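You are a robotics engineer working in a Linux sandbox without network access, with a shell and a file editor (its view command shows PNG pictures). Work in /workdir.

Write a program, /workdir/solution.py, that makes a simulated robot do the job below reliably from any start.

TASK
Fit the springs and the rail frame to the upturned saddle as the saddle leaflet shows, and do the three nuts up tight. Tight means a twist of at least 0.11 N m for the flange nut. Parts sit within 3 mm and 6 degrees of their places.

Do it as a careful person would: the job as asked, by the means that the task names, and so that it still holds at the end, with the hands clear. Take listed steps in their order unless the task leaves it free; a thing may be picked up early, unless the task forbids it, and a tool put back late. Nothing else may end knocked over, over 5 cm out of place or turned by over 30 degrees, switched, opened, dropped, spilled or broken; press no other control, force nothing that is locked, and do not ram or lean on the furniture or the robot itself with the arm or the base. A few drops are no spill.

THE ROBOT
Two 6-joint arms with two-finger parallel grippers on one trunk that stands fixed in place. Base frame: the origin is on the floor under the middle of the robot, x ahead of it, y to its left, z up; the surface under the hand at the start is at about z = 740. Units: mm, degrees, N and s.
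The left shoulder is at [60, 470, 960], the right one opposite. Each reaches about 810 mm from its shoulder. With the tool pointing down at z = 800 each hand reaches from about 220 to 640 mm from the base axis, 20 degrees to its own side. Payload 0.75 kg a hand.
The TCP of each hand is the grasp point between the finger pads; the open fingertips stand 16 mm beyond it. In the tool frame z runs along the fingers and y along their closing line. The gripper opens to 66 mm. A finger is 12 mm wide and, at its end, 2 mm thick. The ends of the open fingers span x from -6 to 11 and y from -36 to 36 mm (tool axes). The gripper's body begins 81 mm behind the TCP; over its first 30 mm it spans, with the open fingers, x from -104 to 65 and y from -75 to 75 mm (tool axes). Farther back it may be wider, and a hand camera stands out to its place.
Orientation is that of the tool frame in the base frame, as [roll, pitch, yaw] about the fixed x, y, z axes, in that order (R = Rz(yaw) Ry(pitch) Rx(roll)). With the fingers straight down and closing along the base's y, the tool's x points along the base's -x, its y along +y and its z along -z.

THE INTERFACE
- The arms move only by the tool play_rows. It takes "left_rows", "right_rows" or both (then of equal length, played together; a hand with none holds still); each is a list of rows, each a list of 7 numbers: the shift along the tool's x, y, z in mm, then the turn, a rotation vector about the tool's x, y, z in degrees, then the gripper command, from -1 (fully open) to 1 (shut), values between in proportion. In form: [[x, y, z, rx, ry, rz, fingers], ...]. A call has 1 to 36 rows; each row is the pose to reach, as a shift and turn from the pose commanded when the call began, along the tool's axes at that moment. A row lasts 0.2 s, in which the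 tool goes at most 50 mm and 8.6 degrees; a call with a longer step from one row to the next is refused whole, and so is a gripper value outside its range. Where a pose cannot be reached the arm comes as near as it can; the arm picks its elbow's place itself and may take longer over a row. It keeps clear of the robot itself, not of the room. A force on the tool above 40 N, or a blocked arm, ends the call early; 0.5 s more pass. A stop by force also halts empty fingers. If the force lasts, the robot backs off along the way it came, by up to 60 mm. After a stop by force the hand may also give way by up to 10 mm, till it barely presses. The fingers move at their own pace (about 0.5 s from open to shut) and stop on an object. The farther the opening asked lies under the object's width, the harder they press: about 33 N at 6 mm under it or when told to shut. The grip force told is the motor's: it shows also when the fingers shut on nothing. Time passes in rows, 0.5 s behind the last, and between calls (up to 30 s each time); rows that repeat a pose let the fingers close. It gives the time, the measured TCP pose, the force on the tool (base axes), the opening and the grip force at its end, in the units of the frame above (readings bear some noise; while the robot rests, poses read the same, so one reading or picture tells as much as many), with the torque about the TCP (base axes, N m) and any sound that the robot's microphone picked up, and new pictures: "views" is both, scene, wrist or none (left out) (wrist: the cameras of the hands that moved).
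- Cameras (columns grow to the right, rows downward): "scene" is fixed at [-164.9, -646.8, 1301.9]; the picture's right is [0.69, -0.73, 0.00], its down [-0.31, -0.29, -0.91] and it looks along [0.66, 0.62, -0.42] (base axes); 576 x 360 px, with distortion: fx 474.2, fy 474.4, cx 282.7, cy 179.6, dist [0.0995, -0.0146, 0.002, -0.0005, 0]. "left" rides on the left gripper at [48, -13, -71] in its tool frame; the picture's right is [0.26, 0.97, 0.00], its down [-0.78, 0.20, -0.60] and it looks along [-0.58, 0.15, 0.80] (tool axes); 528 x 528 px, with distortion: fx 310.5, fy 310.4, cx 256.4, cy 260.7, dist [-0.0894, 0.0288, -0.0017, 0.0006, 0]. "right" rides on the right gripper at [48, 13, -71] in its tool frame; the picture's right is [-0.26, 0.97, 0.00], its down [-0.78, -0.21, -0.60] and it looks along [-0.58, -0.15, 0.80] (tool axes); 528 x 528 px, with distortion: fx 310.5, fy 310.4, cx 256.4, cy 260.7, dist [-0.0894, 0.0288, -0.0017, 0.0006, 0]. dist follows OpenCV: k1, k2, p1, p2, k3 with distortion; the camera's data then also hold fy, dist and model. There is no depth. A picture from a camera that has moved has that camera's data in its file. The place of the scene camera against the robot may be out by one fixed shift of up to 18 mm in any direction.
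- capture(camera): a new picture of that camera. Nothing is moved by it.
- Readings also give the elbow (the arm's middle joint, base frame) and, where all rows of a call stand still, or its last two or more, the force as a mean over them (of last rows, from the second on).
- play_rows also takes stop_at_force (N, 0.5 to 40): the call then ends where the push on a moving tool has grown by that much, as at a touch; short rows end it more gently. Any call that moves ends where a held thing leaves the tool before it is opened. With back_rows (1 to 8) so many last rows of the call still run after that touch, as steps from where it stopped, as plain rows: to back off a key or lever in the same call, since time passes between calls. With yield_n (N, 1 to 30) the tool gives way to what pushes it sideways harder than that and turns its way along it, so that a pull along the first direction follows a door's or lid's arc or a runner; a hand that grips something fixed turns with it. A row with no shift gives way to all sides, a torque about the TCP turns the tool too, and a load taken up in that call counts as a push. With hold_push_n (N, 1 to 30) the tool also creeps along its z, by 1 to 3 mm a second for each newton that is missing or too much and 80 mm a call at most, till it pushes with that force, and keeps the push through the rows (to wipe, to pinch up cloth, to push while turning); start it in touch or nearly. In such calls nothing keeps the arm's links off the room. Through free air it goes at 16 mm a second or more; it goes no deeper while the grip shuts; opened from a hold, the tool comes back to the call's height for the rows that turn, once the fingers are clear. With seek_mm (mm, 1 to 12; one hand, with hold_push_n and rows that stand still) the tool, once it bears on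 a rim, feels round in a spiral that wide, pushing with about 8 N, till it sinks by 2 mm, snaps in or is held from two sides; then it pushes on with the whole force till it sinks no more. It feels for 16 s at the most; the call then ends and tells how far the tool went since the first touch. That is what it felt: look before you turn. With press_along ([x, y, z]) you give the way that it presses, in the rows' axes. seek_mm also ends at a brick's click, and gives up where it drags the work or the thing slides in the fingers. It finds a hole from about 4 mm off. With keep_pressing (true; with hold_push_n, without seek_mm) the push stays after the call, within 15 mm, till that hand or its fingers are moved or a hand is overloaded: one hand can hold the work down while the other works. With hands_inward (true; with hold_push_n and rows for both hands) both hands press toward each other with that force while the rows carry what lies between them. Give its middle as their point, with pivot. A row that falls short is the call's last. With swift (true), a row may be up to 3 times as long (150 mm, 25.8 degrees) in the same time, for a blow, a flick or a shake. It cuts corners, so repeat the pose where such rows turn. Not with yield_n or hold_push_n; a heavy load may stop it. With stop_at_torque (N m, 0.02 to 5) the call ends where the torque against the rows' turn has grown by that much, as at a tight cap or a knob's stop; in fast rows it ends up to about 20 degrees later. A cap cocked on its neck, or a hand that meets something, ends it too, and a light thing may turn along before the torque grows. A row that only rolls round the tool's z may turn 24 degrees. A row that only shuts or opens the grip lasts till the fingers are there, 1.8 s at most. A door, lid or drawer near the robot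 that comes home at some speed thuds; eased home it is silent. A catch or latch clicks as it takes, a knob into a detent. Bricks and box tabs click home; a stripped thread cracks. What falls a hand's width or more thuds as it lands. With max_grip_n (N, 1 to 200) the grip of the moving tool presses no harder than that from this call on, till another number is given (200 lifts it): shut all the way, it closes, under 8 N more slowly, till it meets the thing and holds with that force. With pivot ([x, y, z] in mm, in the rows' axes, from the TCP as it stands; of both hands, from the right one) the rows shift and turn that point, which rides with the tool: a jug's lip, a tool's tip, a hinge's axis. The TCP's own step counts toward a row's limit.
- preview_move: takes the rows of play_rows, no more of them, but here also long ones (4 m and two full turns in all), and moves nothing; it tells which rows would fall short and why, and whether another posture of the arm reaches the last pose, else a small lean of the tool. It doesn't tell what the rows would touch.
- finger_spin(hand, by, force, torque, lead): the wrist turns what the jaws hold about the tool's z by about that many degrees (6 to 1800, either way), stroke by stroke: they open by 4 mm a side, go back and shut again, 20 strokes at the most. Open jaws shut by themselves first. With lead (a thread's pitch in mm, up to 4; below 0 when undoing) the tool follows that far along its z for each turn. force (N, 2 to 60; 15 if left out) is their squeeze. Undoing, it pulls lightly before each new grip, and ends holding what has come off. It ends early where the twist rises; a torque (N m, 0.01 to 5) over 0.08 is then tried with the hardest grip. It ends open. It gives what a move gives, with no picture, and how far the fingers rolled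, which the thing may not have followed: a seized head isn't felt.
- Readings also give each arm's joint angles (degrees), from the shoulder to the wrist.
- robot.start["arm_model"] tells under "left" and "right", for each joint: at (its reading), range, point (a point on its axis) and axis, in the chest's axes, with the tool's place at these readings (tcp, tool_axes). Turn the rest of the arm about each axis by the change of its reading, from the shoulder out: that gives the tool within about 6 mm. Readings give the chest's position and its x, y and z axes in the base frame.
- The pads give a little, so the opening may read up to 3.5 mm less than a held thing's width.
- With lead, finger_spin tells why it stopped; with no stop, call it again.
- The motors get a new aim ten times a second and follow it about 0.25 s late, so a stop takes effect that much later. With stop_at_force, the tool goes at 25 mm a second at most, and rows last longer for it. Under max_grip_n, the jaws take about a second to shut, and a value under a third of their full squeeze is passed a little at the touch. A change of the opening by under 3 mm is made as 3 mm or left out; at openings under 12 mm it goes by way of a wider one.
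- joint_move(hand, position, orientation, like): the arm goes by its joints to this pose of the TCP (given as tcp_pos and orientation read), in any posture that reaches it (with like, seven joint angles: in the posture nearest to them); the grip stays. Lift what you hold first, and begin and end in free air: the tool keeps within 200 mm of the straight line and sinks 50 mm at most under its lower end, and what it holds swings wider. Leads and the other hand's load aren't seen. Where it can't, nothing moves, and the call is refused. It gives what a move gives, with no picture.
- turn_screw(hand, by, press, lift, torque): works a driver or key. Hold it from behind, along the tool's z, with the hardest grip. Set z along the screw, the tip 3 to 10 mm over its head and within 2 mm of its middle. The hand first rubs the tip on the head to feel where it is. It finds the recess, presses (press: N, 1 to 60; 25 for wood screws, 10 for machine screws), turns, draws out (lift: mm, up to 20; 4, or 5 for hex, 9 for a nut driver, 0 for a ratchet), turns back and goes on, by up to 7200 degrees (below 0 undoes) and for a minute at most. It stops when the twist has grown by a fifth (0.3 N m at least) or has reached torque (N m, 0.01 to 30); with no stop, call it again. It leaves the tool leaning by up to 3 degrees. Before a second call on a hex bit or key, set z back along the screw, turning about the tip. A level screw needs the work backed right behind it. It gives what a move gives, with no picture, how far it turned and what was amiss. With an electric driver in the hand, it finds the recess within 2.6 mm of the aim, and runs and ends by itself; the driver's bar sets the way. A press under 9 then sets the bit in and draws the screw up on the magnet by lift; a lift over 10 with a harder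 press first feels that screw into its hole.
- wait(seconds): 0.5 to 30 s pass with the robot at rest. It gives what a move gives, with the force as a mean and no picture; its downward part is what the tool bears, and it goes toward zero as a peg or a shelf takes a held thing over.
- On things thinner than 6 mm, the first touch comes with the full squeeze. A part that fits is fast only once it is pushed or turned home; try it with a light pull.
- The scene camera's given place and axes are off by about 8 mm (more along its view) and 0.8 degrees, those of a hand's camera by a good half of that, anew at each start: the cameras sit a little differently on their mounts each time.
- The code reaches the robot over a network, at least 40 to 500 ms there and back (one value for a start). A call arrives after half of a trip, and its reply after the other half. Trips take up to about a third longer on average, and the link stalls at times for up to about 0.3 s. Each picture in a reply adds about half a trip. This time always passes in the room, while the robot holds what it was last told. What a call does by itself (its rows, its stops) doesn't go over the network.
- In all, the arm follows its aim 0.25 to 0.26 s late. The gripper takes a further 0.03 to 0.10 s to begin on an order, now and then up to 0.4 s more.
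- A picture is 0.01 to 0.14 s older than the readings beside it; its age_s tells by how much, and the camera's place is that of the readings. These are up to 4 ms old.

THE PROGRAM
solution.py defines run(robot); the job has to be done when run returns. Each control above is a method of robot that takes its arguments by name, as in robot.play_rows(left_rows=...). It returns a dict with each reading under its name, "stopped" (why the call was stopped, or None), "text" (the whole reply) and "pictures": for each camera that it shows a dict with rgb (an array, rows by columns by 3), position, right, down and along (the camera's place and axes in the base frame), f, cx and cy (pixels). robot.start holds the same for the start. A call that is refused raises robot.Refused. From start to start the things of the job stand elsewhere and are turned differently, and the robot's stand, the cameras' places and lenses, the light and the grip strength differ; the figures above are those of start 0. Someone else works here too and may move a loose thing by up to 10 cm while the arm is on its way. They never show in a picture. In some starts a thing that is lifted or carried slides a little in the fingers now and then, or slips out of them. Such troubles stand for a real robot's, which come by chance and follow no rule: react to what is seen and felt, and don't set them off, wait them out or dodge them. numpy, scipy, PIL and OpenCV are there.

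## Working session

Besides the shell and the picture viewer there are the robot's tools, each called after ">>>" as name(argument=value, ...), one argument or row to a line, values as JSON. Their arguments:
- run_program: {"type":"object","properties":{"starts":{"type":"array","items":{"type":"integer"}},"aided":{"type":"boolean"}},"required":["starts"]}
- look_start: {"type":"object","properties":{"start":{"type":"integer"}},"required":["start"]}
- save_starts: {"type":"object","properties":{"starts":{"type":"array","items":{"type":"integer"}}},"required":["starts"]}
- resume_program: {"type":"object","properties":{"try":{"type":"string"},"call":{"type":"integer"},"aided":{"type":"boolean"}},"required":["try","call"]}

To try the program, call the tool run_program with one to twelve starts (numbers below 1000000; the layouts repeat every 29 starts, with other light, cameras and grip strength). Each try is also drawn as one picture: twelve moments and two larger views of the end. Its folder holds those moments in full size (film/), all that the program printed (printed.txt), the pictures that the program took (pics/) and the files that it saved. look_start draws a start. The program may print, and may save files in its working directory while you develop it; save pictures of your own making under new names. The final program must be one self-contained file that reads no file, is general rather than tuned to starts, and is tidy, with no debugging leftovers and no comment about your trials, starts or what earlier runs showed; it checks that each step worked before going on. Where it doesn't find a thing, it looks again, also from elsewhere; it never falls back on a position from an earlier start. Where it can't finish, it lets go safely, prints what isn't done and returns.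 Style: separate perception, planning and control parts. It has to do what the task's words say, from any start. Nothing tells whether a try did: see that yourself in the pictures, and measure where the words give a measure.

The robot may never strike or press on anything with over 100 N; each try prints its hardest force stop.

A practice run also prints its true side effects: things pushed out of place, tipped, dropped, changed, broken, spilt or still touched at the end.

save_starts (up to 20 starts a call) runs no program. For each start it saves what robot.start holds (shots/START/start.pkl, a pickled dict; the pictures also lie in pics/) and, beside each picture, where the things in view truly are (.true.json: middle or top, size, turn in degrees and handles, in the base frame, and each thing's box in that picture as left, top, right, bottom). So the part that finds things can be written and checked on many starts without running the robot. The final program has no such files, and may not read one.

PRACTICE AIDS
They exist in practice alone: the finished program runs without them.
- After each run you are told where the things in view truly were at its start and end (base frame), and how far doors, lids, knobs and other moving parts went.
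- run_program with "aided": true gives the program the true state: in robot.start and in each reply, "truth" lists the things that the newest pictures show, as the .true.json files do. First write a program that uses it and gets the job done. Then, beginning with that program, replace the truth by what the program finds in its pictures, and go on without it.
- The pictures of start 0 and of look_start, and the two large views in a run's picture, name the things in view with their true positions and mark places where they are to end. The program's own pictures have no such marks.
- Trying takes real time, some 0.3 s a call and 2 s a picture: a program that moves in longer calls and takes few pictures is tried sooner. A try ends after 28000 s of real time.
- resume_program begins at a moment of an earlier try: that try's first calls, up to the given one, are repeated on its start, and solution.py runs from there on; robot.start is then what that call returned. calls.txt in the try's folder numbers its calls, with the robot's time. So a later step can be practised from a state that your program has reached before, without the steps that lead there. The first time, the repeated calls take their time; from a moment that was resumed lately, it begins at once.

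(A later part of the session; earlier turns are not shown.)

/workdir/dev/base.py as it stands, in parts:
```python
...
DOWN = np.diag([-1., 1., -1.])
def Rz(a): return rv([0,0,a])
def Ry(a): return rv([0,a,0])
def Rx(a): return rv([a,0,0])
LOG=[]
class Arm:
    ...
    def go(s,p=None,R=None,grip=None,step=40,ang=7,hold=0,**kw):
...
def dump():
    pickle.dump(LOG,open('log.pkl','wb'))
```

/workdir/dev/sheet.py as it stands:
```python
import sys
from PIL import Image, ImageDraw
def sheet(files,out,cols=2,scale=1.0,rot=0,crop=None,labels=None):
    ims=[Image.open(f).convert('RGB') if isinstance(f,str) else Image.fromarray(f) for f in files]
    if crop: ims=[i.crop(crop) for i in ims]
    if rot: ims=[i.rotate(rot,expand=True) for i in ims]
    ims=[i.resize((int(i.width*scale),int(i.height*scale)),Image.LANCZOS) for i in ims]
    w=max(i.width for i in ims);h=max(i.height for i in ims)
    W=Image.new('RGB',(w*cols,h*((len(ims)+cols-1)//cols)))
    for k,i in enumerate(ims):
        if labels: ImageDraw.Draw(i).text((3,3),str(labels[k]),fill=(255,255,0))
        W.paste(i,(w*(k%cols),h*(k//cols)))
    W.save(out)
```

```bash
cd /workdir; python3 - <<'E'
import re
L=open('runs/005_start0/printed.txt').read().splitlines()
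for i,l in enumerate(L[:104]):
    m=re.match(r'left t=\S+ cmd (\[.*?\]) err (\[.*?\]) rot \[.*?\] F (\[.*?\])',l)
    if m: print(m.group(1),m.group(2),m.group(3),end=' ')
    else: print(re.search(r'qm-qc (\[.*?\])',l).group(1))
E
```

```text
[420. 120. 920.] [-1.7  2.6  0.9] [-7.8, 6.9, -0.3] [-0.05 -0.42  0.55 -0.08  0.23 -0.23]
[-0.05 -0.3   0.36 -0.08  0.15 -0.14]
[-0.05 -0.24  0.31 -0.08  0.14 -0.13]
[-0.05 -0.19  0.2  -0.08  0.2  -0.13]
[420. 120. 922.] [ 0.3  0.4 -0.1] [-8.7, 8.7, -1.7] [-0.03 -0.06  0.13 -0.07 -0.14 -0.11]
[420. 120. 924.] [-0.4  1.  -1.8] [-8.1, 6.8, -2.1] [-0.02  0.03  0.31 -0.08 -0.12 -0.11]
[420. 120. 926.] [-0.1  0.6 -2.4] [-6.7, 7.9, -3.0] [-0.01  0.16  0.2  -0.08 -0.15 -0.1 ]
[420. 120. 928.] [ 0.5  0.6 -1.9] [-6.3, 6.3, -2.1] [-0.06  0.23 -0.02 -0.08  0.   -0.14]
[420. 120. 930.] [ 0.1  0.9 -3.6] [-3.4, 4.4, -2.4] [-0.05  0.3   0.2  -0.08 -0.14 -0.14]
[420. 120. 932.] [-0.8  1.4 -5.7] [-4.1, 4.1, -3.7] [-0.02  0.38  0.47 -0.08 -0.21 -0.11]
[420. 120. 934.] [-0.8  1.5 -5.9] [-4.0, 4.1, -3.3] [-0.03  0.37  0.53 -0.08 -0.26 -0.11]
[420. 120. 936.] [-0.6  1.4 -6.5] [-3.4, 3.3, -4.1] [-0.06  0.48  0.44 -0.01 -0.22 -0.16]
[420. 120. 934.] [-0.6  1.4 -4.3] [-1.1, 1.1, -1.2] [-0.06  0.4   0.15 -0.01  0.15 -0.16]
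[420. 120. 932.] [-0.1  0.7 -2.5] [1.8, -1.7, 0.2] [-0.02  0.35 -0.12 -0.08  0.26 -0.1 ]
[420. 120. 930.] [ 0.7 -0.1 -0.6] [4.5, -4.7, 2.6] [-0.05  0.26 -0.32 -0.    0.21 -0.15]
[420. 120. 928.] [ 0.8 -0.2  0.6] [4.2, -4.0, 3.0] [-0.05  0.13 -0.34 -0.    0.21 -0.15]
[420. 120. 926.] [ 0.9 -0.2  0.5] [2.8, -2.4, 2.0] [-0.03  0.09 -0.26 -0.07  0.09 -0.11]
[420. 120. 924.] [ 1.1 -0.4  1.9] [2.4, -0.9, 3.1] [-0.03 -0.01 -0.35 -0.07  0.15 -0.11]
[420. 120. 922.] [ 1.3 -0.7  3.5] [2.2, -2.4, 4.2] [-0.02 -0.11 -0.49 -0.07  0.25 -0.11]
[420. 120. 920.] [ 0.9 -0.3  3.6] [0.1, -0.2, 2.1] [-0.02 -0.14 -0.46 -0.07  0.39 -0.11]
[420. 120. 918.] [ 1.6 -0.7  4.9] [1.1, -1.1, 4.2] [-0.04 -0.25 -0.54 -0.06  0.29 -0.13]
[420. 120. 916.] [ 1.3 -0.4  5.3] [1.4, -0.4, 3.6] [-0.07 -0.31 -0.51  0.01  0.39 -0.18]
[421.5 120.  916. ] [-0.4 -0.4  3. ] [-6.1, 4.6, 0.0] [ 0.06 -0.25 -0.16  0.    0.27 -0.04]
[423. 120. 916.] [-1.8 -0.1  1.6] [-8.9, 7.9, -1.8] [ 0.15 -0.34  0.27  0.    0.07  0.05]
[424.5 120.  916. ] [-1.3 -0.1  1.4] [-8.8, 8.1, -1.2] [ 0.11 -0.36  0.34  0.   -0.13  0.01]
[426. 120. 916.] [-0.6  0.   0.8] [-9.0, 7.9, -1.9] [ 0.05 -0.24  0.25  0.   -0.16 -0.06]
[427.5 120.  916. ] [-1.  -1.1  1.5] [-9.3, 9.2, -2.0] [ 0.17 -0.17 -0.    0.    0.03  0.07]
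[429. 120. 916.] [-1.2 -0.2  0.3] [-10.0, 8.7, -1.4] [ 0.14 -0.23  0.34 -0.07 -0.18  0.05]
[427.5 120.  916. ] [ 0.4 -0.2  0.2] [-4.6, 3.5, 0.8] [ 0.01  0.03 -0.09 -0.07 -0.01 -0.07]
[426. 120. 916.] [ 1.9 -0.3  0.1] [2.1, -1.6, 2.3] [-0.1   0.28 -0.51 -0.07  0.15 -0.18]
[424.5 120.  916. ] [ 2.6  0.5 -1.2] [4.5, -5.3, 1.8] [-0.24  0.49 -0.62 -0.    0.27 -0.34]
[423. 120. 916.] [ 2.8  1.7 -3.3] [6.7, -6.7, 1.0] [-0.33  0.71 -0.58 -0.08  0.36 -0.31]
[421.5 120.  916. ] [ 1.9  0.4 -4.9] [8.9, -7.0, 0.3] [-0.15  0.94 -0.67 -0.08  0.36 -0.13]
[420. 120. 916.] [ 3.   0.9 -6.3] [9.0, -7.7, 0.7] [-0.31  1.16 -0.76 -0.01  0.31 -0.3 ]
[418.5 120.  916. ] [ 2.1  1.7 -9.9] [11.5, -10.5, -0.9] [-0.3   1.4  -0.47 -0.02  0.2  -0.3 ]
[417. 120. 916.] [ 1.9  1.7 -8.8] [10.9, -10.7, -0.9] [-0.28  1.31 -0.53 -0.02  0.34 -0.29]
[417.  121.5 916. ] [ 0.8  0.9 -8.9] [11.9, -11.3, -0.6] [-0.13  1.27 -0.43 -0.02  0.29 -0.13]
[417. 123. 916.] [ 0.2  0.2 -9.6] [10.8, -11.2, -1.0] [-0.03  1.32 -0.37 -0.02  0.18 -0.03]
[417.  124.5 916. ] [ 0.4 -1.  -9.5] [9.7, -10.0, -1.8] [ 0.06  1.52 -0.73 -0.02  0.34 -0.04]
[417. 126. 916.] [-0.9 -0.9 -8.8] [10.3, -10.3, -0.7] [ 0.16  1.27 -0.44 -0.02  0.3   0.05]
[417.  127.5 916. ] [-0.5 -0.5 -8.7] [10.1, -11.1, -0.5] [ 0.09  1.27 -0.44 -0.02  0.31  0.09]
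[417. 129. 916.] [ 0.  -1.  -9.2] [11.4, -10.0, -1.8] [ 0.09  1.44 -0.64 -0.02  0.33  0.09]
[417.  127.5 916. ] [ 0.   0.6 -8.8] [11.2, -10.1, -1.0] [-0.04  1.19 -0.29 -0.03  0.23 -0.04]
[417. 126. 916.] [-0.1  2.1 -8.7] [7.2, -5.9, -0.5] [-0.16  0.96  0.09 -0.02  0.09 -0.16]
[417.  124.5 916. ] [ 0.5  3.1 -8.1] [-2.2, 3.6, -3.5] [-0.29  0.77  0.29 -0.02 -0.07 -0.29]
[417. 123. 916.] [ 0.2  2.7 -6. ] [-2.6, 3.4, -4.1] [-0.23  0.46  0.4  -0.01 -0.15 -0.23]
[417.  121.5 916. ] [ 0.4  2.3 -3.4] [-4.5, 5.3, -3.0] [-0.22  0.21  0.32 -0.01 -0.1  -0.22]
[417. 120. 916.] [ 1.   1.4 -0.4] [-5.9, 6.9, -2.1] [-0.19  0.07 -0.04 -0.    0.11 -0.19]
[417.  118.5 916. ] [1.1 1.2 1.4] [-8.7, 9.7, -1.6] [-0.19 -0.18  0.04  0.    0.   -0.19]
[417. 117. 916.] [1.2 2.6 1.6] [-8.3, 7.6, -2.0] [-0.31 -0.39  0.35  0.   -0.1  -0.31]
[420. 120. 950.] [-1.1 -1.3 -8.8] [-2.3, 3.0, -4.0] [420. 120. 920.] [-0.4 -1.2  2.3] [1.9, -2.1, 3.3] [ 0.13 -0.2  -0.11  0.    0.03  0.03]
[420. 120. 950.] [ -1.    0.  -11.5] [-1.1, 1.1, -3.7] [420. 120. 920.] [-0.4 -0.5  2.2] [2.8, -2.1, 3.2] [ 0.07 -0.19 -0.1   0.    0.15 -0.03]
[420. 120. 890.] [-0.5 -0.2  5.6] [1.0, -0.3, 2.8] 
```

```bash
cd /workdir; cat > solution.py <<'E'
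import sys; sys.path.insert(0,'/workdir/dev')
from base import *
from kin import Kin,J
np.set_printoptions(precision=2,suppress=True,linewidth=200)
def pose(side,p,yaw,pitch):
    S=np.array([60,470 if side=='left' else -470])
    return Rz(yaw)@Ry(-pitch)@DOWN
def run(robot):
    rng=np.random.default_rng(1)
    arms={s:Arm(robot,s) for s in ('left','right')}
    LOG.append(robot.start)
    def visit(A,p,yaw,pitch,roll=0):
        R=Rz(yaw)@Rx(roll)@Ry(-pitch)@DOWN
        W=np.array(p)-200*R[:,2]-np.array([60,470 if A.side=='left' else -470,960])
        if np.linalg.norm(W)>595: print('skip',p,yaw,pitch); return
        if p[2]<890 or A.cp[2]<890:
            A.go([A.cp[0],A.cp[1],max(A.cp[2],900)]); A.go([p[0],p[1],max(900,p[2])],R)
        r=A.go(p,R,hold=3,views='wrist'); r['side']=A.side; r['cp']=A.cp; r['cR']=A.cR
    A=arms['left']; B=arms['right']
    B.go([300,-400,1000],DOWN)
    for g in (-1,-0.5,0,0.5,1,-1):
        A.grip=g; visit(A,[400,200,930],0,0)
    for p,yaw,pitch in [((400,100,1000),0,0),((400,100,1000),-45,0),((400,100,1000),-90,0),((400,200,950),-90,0),((400,200,950),-45,-10),((400,200,950),0,-10),((400,200,950),45,-10),((400,200,950),90,0),
        ((395,95,890),-45,0),((395,95,890),0,0),((395,95,890),45,0),((395,95,890),-90,0),((395,95,890),-135,0),((515,95,890),-45,10),((515,95,890),-90,10),((515,95,890),0,15),((455,95,890),-45,30),((455,15,900),-50,30),((455,-50,900),-55,35),((440,160,890),-90,35),
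        ((385,200,800),-30,0),((385,200,800),-30,25),((385,340,800),0,0),((385,340,800),0,35),((460,340,800),-60,20),((550,295,800),0,0),((550,295,800),-30,20),((520,295,850),0,0),((460,270,850),0,0),((420,270,900),0,0),((420,270,900),-60,0),((560,330,850),0,15),((560,160,850),-30,20)]:
        visit(A,p,yaw,pitch)
    A.go([A.cp[0],A.cp[1],950]); A.go([300,400,1000],DOWN)
    for g in (-1,-0.5,0,0.5,1,-1):
        B.grip=g; visit(B,[420,-200,930],0,0)
    for p,yaw,pitch in [((400,-100,1000),0,0),((400,-100,1000),45,0),((400,-100,1000),90,0),((420,-200,950),90,0),((420,-200,950),45,-10),((420,-200,950),0,-10),((420,-200,950),-45,-10),((420,-200,950),-90,0),
        ((455,-85,890),45,0),((455,-85,890),0,0),((455,-85,890),-45,0),((455,-85,890),90,0),((455,-85,890),135,0),((455,-85,890),45,25),((455,0,900),50,30),((455,60,900),55,35),
        ((440,-240,850),0,0),((440,-240,850),60,0),((440,-240,850),120,0),((440,-240,850),-60,0),((440,-240,850),-120,0),((440,-240,840),90,35),((440,-240,840),0,35),((440,-300,840),30,15),((440,-180,840),30,15),
        ((555,-229,795),0,0),((555,-229,790),30,25),((555,-167,795),30,10),((555,-291,795),60,0)]:
        visit(B,p,yaw,pitch)
    dump()
E
```

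```text
(no output)
```

>>> run_program(
  starts=[11],
)

```text
start 11: the program ran to its end; ended at 253 s after 127 calls; force stops 2, the hardest at 62 N; side effects: none; picture: runs/006_start11/film.png
truly, at the start (base frame, mm): spring cup middle [385.0, 200.0, 761.0], turned -90.0 degrees; spring cup middle [385.0, 340.0, 757.0], turned -90.0 degrees; large coil spring middle [600.0, 357.0, 779.0], turned 4.0 degrees; spring cup middle [460.0, 200.0, 761.0], turned -90.0 degrees; spring cup middle [460.0, 340.0, 757.0], turned -90.0 degrees; large coil spring middle [460.0, 270.0, 779.0], turned -90.0 degrees; small nose spring middle [600.0, 156.0, 769.0], turned 172.0 degrees; rail frame middle [440.0, -241.0, 782.0], turned -90.0 degrees; cross brace middle [550.0, 295.0, 760.0], turned -90.0 degrees; flange nut middle [555.0, -167.0, 762.0], turned -90.0 degrees; flange nut middle [555.0, -229.0, 762.0], turned -90.0 degrees; flange nut middle [555.0, -291.0, 762.0], turned -90.0 degrees; saddle top middle [455.0, 15.0, 805.0], turned -90.0 degrees; saddle board middle [480.0, 10.0, 764.0], turned -90.0 degrees
truly, at the end (base frame, mm): spring cup middle [390.0, 202.0, 761.0], turned -89.0 degrees; spring cup middle [386.0, 342.0, 757.0], turned -89.0 degrees; large coil spring middle [601.0, 364.0, 779.0], turned 6.0 degrees; spring cup middle [465.0, 203.0, 761.0], turned -89.0 degrees; spring cup middle [461.0, 343.0, 757.0], turned -89.0 degrees; large coil spring middle [463.0, 273.0, 779.0], turned -89.0 degrees; small nose spring middle [606.0, 163.0, 769.0], turned 173.0 degrees; rail frame middle [457.0, -237.0, 782.0], turned -88.0 degrees; cross brace middle [553.0, 300.0, 760.0], turned -89.0 degrees; flange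 nut middle [569.0, -161.0, 762.0], turned -89.0 degrees; flange nut middle [571.0, -223.0, 762.0], turned -89.0 degrees; flange nut middle [572.0, -285.0, 762.0], turned -89.0 degrees; saddle board middle [490.0, 14.0, 764.0], turned -89.0 degrees; saddle top middle [464.0, 18.0, 805.0], turned -89.0 degrees; cage nut middle [590.0, -515.0, 761.0], turned -90.0 degrees; saddle leaflet middle [750.0, -265.0, 873.0], turned -90.0 degrees
err [  28.4 -112.7   -5.7] rot [  37.4   23.9 -150.9] F [1.3, 0.2, 4.9] T [-0.13, 0.16, 0.07] op 66.0 gf 0.2 stop None
right t=234.9 cmd [ 440. -180.  840.] err [ 45.3 -92.9  -1. ] rot [  36.    23.8 -151.2] F [-7.2, -4.2, 2.1] T [-0.15, 0.12, 0.11] op 66.0 gf 0.0 stop None
right t=235.9 cmd [ 440. -180.  900.] err [  27.8 -110.4  -14.9] rot [  36.    24.1 -151.3] F [10.6, 4.1, -2.2] T [0.05, -0.15, -0.08] op 66.0 gf 0.0 stop None
right t=237.8 cmd [ 555. -229.  900.] err [-200.8  -56.5  -59.4] rot [  36.5   24.  -151. ] F [7.3, 3.4, -2.7] T [0.05, 0.14, 0.17] op 66.0 gf 0.1 stop None
right t=239.5 cmd [ 555. -229.  795.] err [-154.6  -17.5  -25.2] rot [  40.    24.1 -149.5] F [3.3, 1.8, -0.3] T [-0.15, -0.01, 0.01] op 65.6 gf 0.1 stop stopped in row 6 (right hand): the force on the tool passed its limit at 62 N (the readings are from after the stop); the commanded pose is now the measured one
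right t=240.8 cmd [ 555. -229.  900.] err [-195.7  -57.   -44.7] rot [  39.8   24.8 -150.2] F [7.6, 5.0, -4.5] T [-0.07, -0.09, -0.15] op 66.0 gf 0.1 stop None
right t=242.7 cmd [ 555. -229.  900.] err [-200.   -60.7  -43.6] rot [  40.1   24.4 -150. ] F [-5.6, -4.2, -0.1] T [0.18, -0.07, -0.05] op 66.0 gf 0.0 stop None
right t=244.5 cmd [ 555. -229.  790.] err [-157.5  -24.7  -24.3] rot [  39.8   23.6 -151.8] F [-15.7, -11.2, 13.9] T [0.17, -0.34, -0.31] op 65.6 gf 0.0 stop None
right t=245.7 cmd [ 555. -229.  900.] err [-196.9  -57.7  -46.4] rot [  39.9   24.  -149.4] F [6.2, 5.2, -3.6] T [0.04, -0.13, 0.08] op 66.0 gf 0.0 stop None
right t=246.9 cmd [ 555. -167.  900.] err [-170.2 -173.   -57.4] rot [  39.    23.9 -149.3] F [7.7, 2.7, -3.4] T [-0.07, 0.13, 0.12] op 66.0 gf 0.1 stop None
right t=248.4 cmd [ 555. -167.  795.] err [-129.6 -140.3  -24.9] rot [  40.4   24.  -148.9] F [7.2, 1.7, -3.6] T [-0.03, -0.11, -0.16] op 66.0 gf 0.4 stop stopped in row 5 (right hand): the force on the tool passed its limit at 55 N (the readings are from after the stop); the commanded pose is now the measured one
right t=249.7 cmd [ 555. -167.  900.] err [-174.3 -179.7  -45.1] rot [  39.9   24.3 -148.8] F [8.1, 2.3, -4.3] T [0.01, -0.17, -0.07] op 66.0 gf 0.0 stop None
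right t=251.3 cmd [ 555. -291.  900.] err [-233.    49.4  -23.8] rot [  39.    23.6 -149.5] F [5.6, 4.1, -3.9] T [-0.1, 0.21, -0.05] op 66.0 gf 0.1 stop None
right t=252.5 cmd [ 555. -291.  795.] err [-215.8   68.9   41.9] rot [  39.4   22.8 -148.6] F [-5.9, -5.4, 1.9] T [-0.02, -0.09, 0.05] op 66.0 gf 0.1 stop None
```

```bash
cd /workdir; grep -n -v "stop None" runs/006_start11/printed.txt | cut -c1-330; python3 - <<'E'
import re,numpy as np
L=open('runs/006_start11/printed.txt').read().splitlines()
n=0
for i,l in enumerate(L):
    m=re.match(r'\w+ t=\S+ cmd (\[.*?\]) err \[(.*?)\] rot \[(.*?)\]',l)
    if m and (np.abs(np.array(m.group(2).split(),float)).max()>16 or np.abs(np.array(m.group(3).split(),float)).max()>3):
        print(i,l[:110]); n+=1
        if n>4: break
E
python3 - <<'E'
import pickle
L=pickle.load(open('/workdir/runs/006_start11/log.pkl','rb'))
for i,r in enumerate(L):
    ex=[l for l in r['text'].splitlines() if not any(l.startswith(k) for k in ('time','left_','right_','chest'))]
    if any('allow' not in l for l in ex): print(i,ex, list(r.keys())[-8:])
E
```

```text
118:right t=239.5 cmd [ 555. -229.  795.] err [-154.6  -17.5  -25.2] rot [  40.    24.1 -149.5] F [3.3, 1.8, -0.3] T [-0.15, -0.01, 0.01] op 65.6 gf 0.1 stop stopped in row 6 (right hand): the force on the tool passed its limit at 62 N (the readings are from after the stop); the commanded pose is now the measured one
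124:right t=248.4 cmd [ 555. -167.  795.] err [-129.6 -140.3  -24.9] rot [  40.4   24.  -148.9] F [7.2, 1.7, -3.6] T [-0.03, -0.11, -0.16] op 66.0 gf 0.4 stop stopped in row 5 (right hand): the force on the tool passed its limit at 55 N (the readings are from after the stop); the commanded pose is now the measured one
64 left t=130.4 cmd [560. 160. 950.] err [ -1.2   2.1 -17.5] rot [ 0.7  1.7 -0.1] F [1.1, -1.0, -4.1] T [-0.04, -
104 right t=221.5 cmd [ 440. -240.  900.] err [-1.1 -0.5  0.1] rot [ -8.3 -36.1 111.8] F [-9.8, -4.1, -0.4] T [-0.
105 right t=223.1 cmd [ 440. -240.  840.] err [21.3 18.6  9.1] rot [ -8.3 -35.8 111.8] F [-10.4, -5.2, 1.8] T [-0.
106 right t=224.2 cmd [ 440. -240.  900.] err [ 0.5  2.1 -6.2] rot [ -8.  -35.8 111.6] F [11.7, 5.4, -1.2] T [0.17
107 right t=225.0 cmd [ 440. -240.  900.] err [ 0.7 -0.3 -5.8] rot [  35.6   23.3 -151. ] F [12.5, 6.2, -1.0] T [-
105 ['right hand out of reach, approached as far as the arm can: row 6 (row 6: joint 6 at its end (1 is at the shoulder); short by 2.0 mm and 7.0 degrees)', "right joints allow a turn about the tool's z of: [0.0, -350.0]"] ['right_grasp_force', 'right_joint angles', 'right_elbow', 'right hand out of reach, approached as far as the arm can', "right joints allow a turn about the tool's z of", 'chest position', 'chest axes', 'pictures']
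108 ['right hand out of reach, approached as far as the arm can: row 1 (row 1: joint 6 at its end (1 is at the shoulder); short by 1.0 mm and 6.0 degrees)', "right joints allow a turn about the tool's z of: [0.0, -350.0]"] ['right_grasp_force', 'right_joint angles', 'right_elbow', 'right hand out of reach, approached as far as the arm can', "right joints allow a turn about the tool's z of", 'chest position', 'chest axes', 'pictures']
118 ["right joints allow a turn about the tool's z of: [130.0, -220.0]", 'stops so far: 1, the hardest at 62 N', 'stopped in row 6 (right hand): the force on the tool passed its limit at 62 N (the readings are from after the stop); the commanded pose is now the measured one'] ['chest position', 'chest axes', 'stops so far', 'stopped in row 6 (right hand)', 'pictures', 'side', 'cp', 'cR']
119 ["right joints allow a turn about the tool's z of: [50.0, -300.0]", 'stops so far: 1, the hardest at 62 N'] ['right_grasp_force', 'right_joint angles', 'right_elbow', "right joints allow a turn about the tool's z of", 'chest position', 'chest axes', 'stops so far', 'pictures']
120 ["right joints allow a turn about the tool's z of: [10.0, -340.0]", 'stops so far: 1, the hardest at 62 N'] ['right_grasp_force', 'right_joint angles', 'right_elbow', "right joints allow a turn about the tool's z of", 'chest position', 'chest axes', 'stops so far', 'pictures']
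121 ["right joints allow a turn about the tool's z of: [0.0, -340.0]", 'stops so far: 1, the hardest at 62 N'] ["right joints allow a turn about the tool's z of", 'chest position', 'chest axes', 'stops so far', 'pictures', 'side', 'cp', 'cR']
122 ["right joints allow a turn about the tool's z of: [10.0, -340.0]", 'stops so far: 1, the hardest at 62 N'] ['right_grasp_force', 'right_joint angles', 'right_elbow', "right joints allow a turn about the tool's z of", 'chest position', 'chest axes', 'stops so far', 'pictures']
123 ["right joints allow a turn about the tool's z of: [50.0, -290.0]", 'stops so far: 1, the hardest at 62 N'] ['right_grasp_force', 'right_joint angles', 'right_elbow', "right joints allow a turn about the tool's z of", 'chest position', 'chest axes', 'stops so far', 'pictures']
124 ["right joints allow a turn about the tool's z of: [80.0, -270.0]", 'stops so far: 2, the hardest at 62 N', 'stopped in row 5 (right hand): the force on the tool passed its limit at 55 N (the readings are from after the stop); the commanded pose is now the measured one'] ['chest position', 'chest axes', 'stops so far', 'stopped in row 5 (right hand)', 'pictures', 'side', 'cp', 'cR']
125 ["right joints allow a turn about the tool's z of: [50.0, -290.0]", 'stops so far: 2, the hardest at 62 N'] ['right_grasp_force', 'right_joint angles', 'right_elbow', "right joints allow a turn about the tool's z of", 'chest position', 'chest axes', 'stops so far', 'pictures']
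126 ["right joints allow a turn about the tool's z of: [50.0, -300.0]", 'stops so far: 2, the hardest at 62 N'] ['right_grasp_force', 'right_joint angles', 'right_elbow', "right joints allow a turn about the tool's z of", 'chest position', 'chest axes', 'stops so far', 'pictures']
127 ["right hand out of reach, approached as far as the arm can: row 2 (row 2: the arm can't take that pose from this posture; short by 19.0 mm and 0.0 degrees)", "right joints allow a turn about the tool's z of: [130.0, -290.0]", 'stops so far: 2, the hardest at 62 N'] ["right joints allow a turn about the tool's z of", 'chest position', 'chest axes', 'stops so far', 'pictures', 'side', 'cp', 'cR']
```

```bash
cd /workdir; python3 - <<'E'
import sys; sys.path.insert(0,'dev')
from sheet import *
import pickle
L=pickle.load(open('/workdir/runs/006_start11/log.pkl','rb'))
V=[r for r in L[1:105] if 'side' in r]
print(len(V))
pickle.dump(V,open('tmp/V11.pkl','wb'))
ims=[r['pictures'][r['side']]['rgb'] for r in V]
sheet(ims[:36],'tmp/a.png',6,0.6,labels=range(36))
sheet(ims[36:],'tmp/b.png',6,0.6,labels=range(36,len(V)))
E
```

```text
66
```

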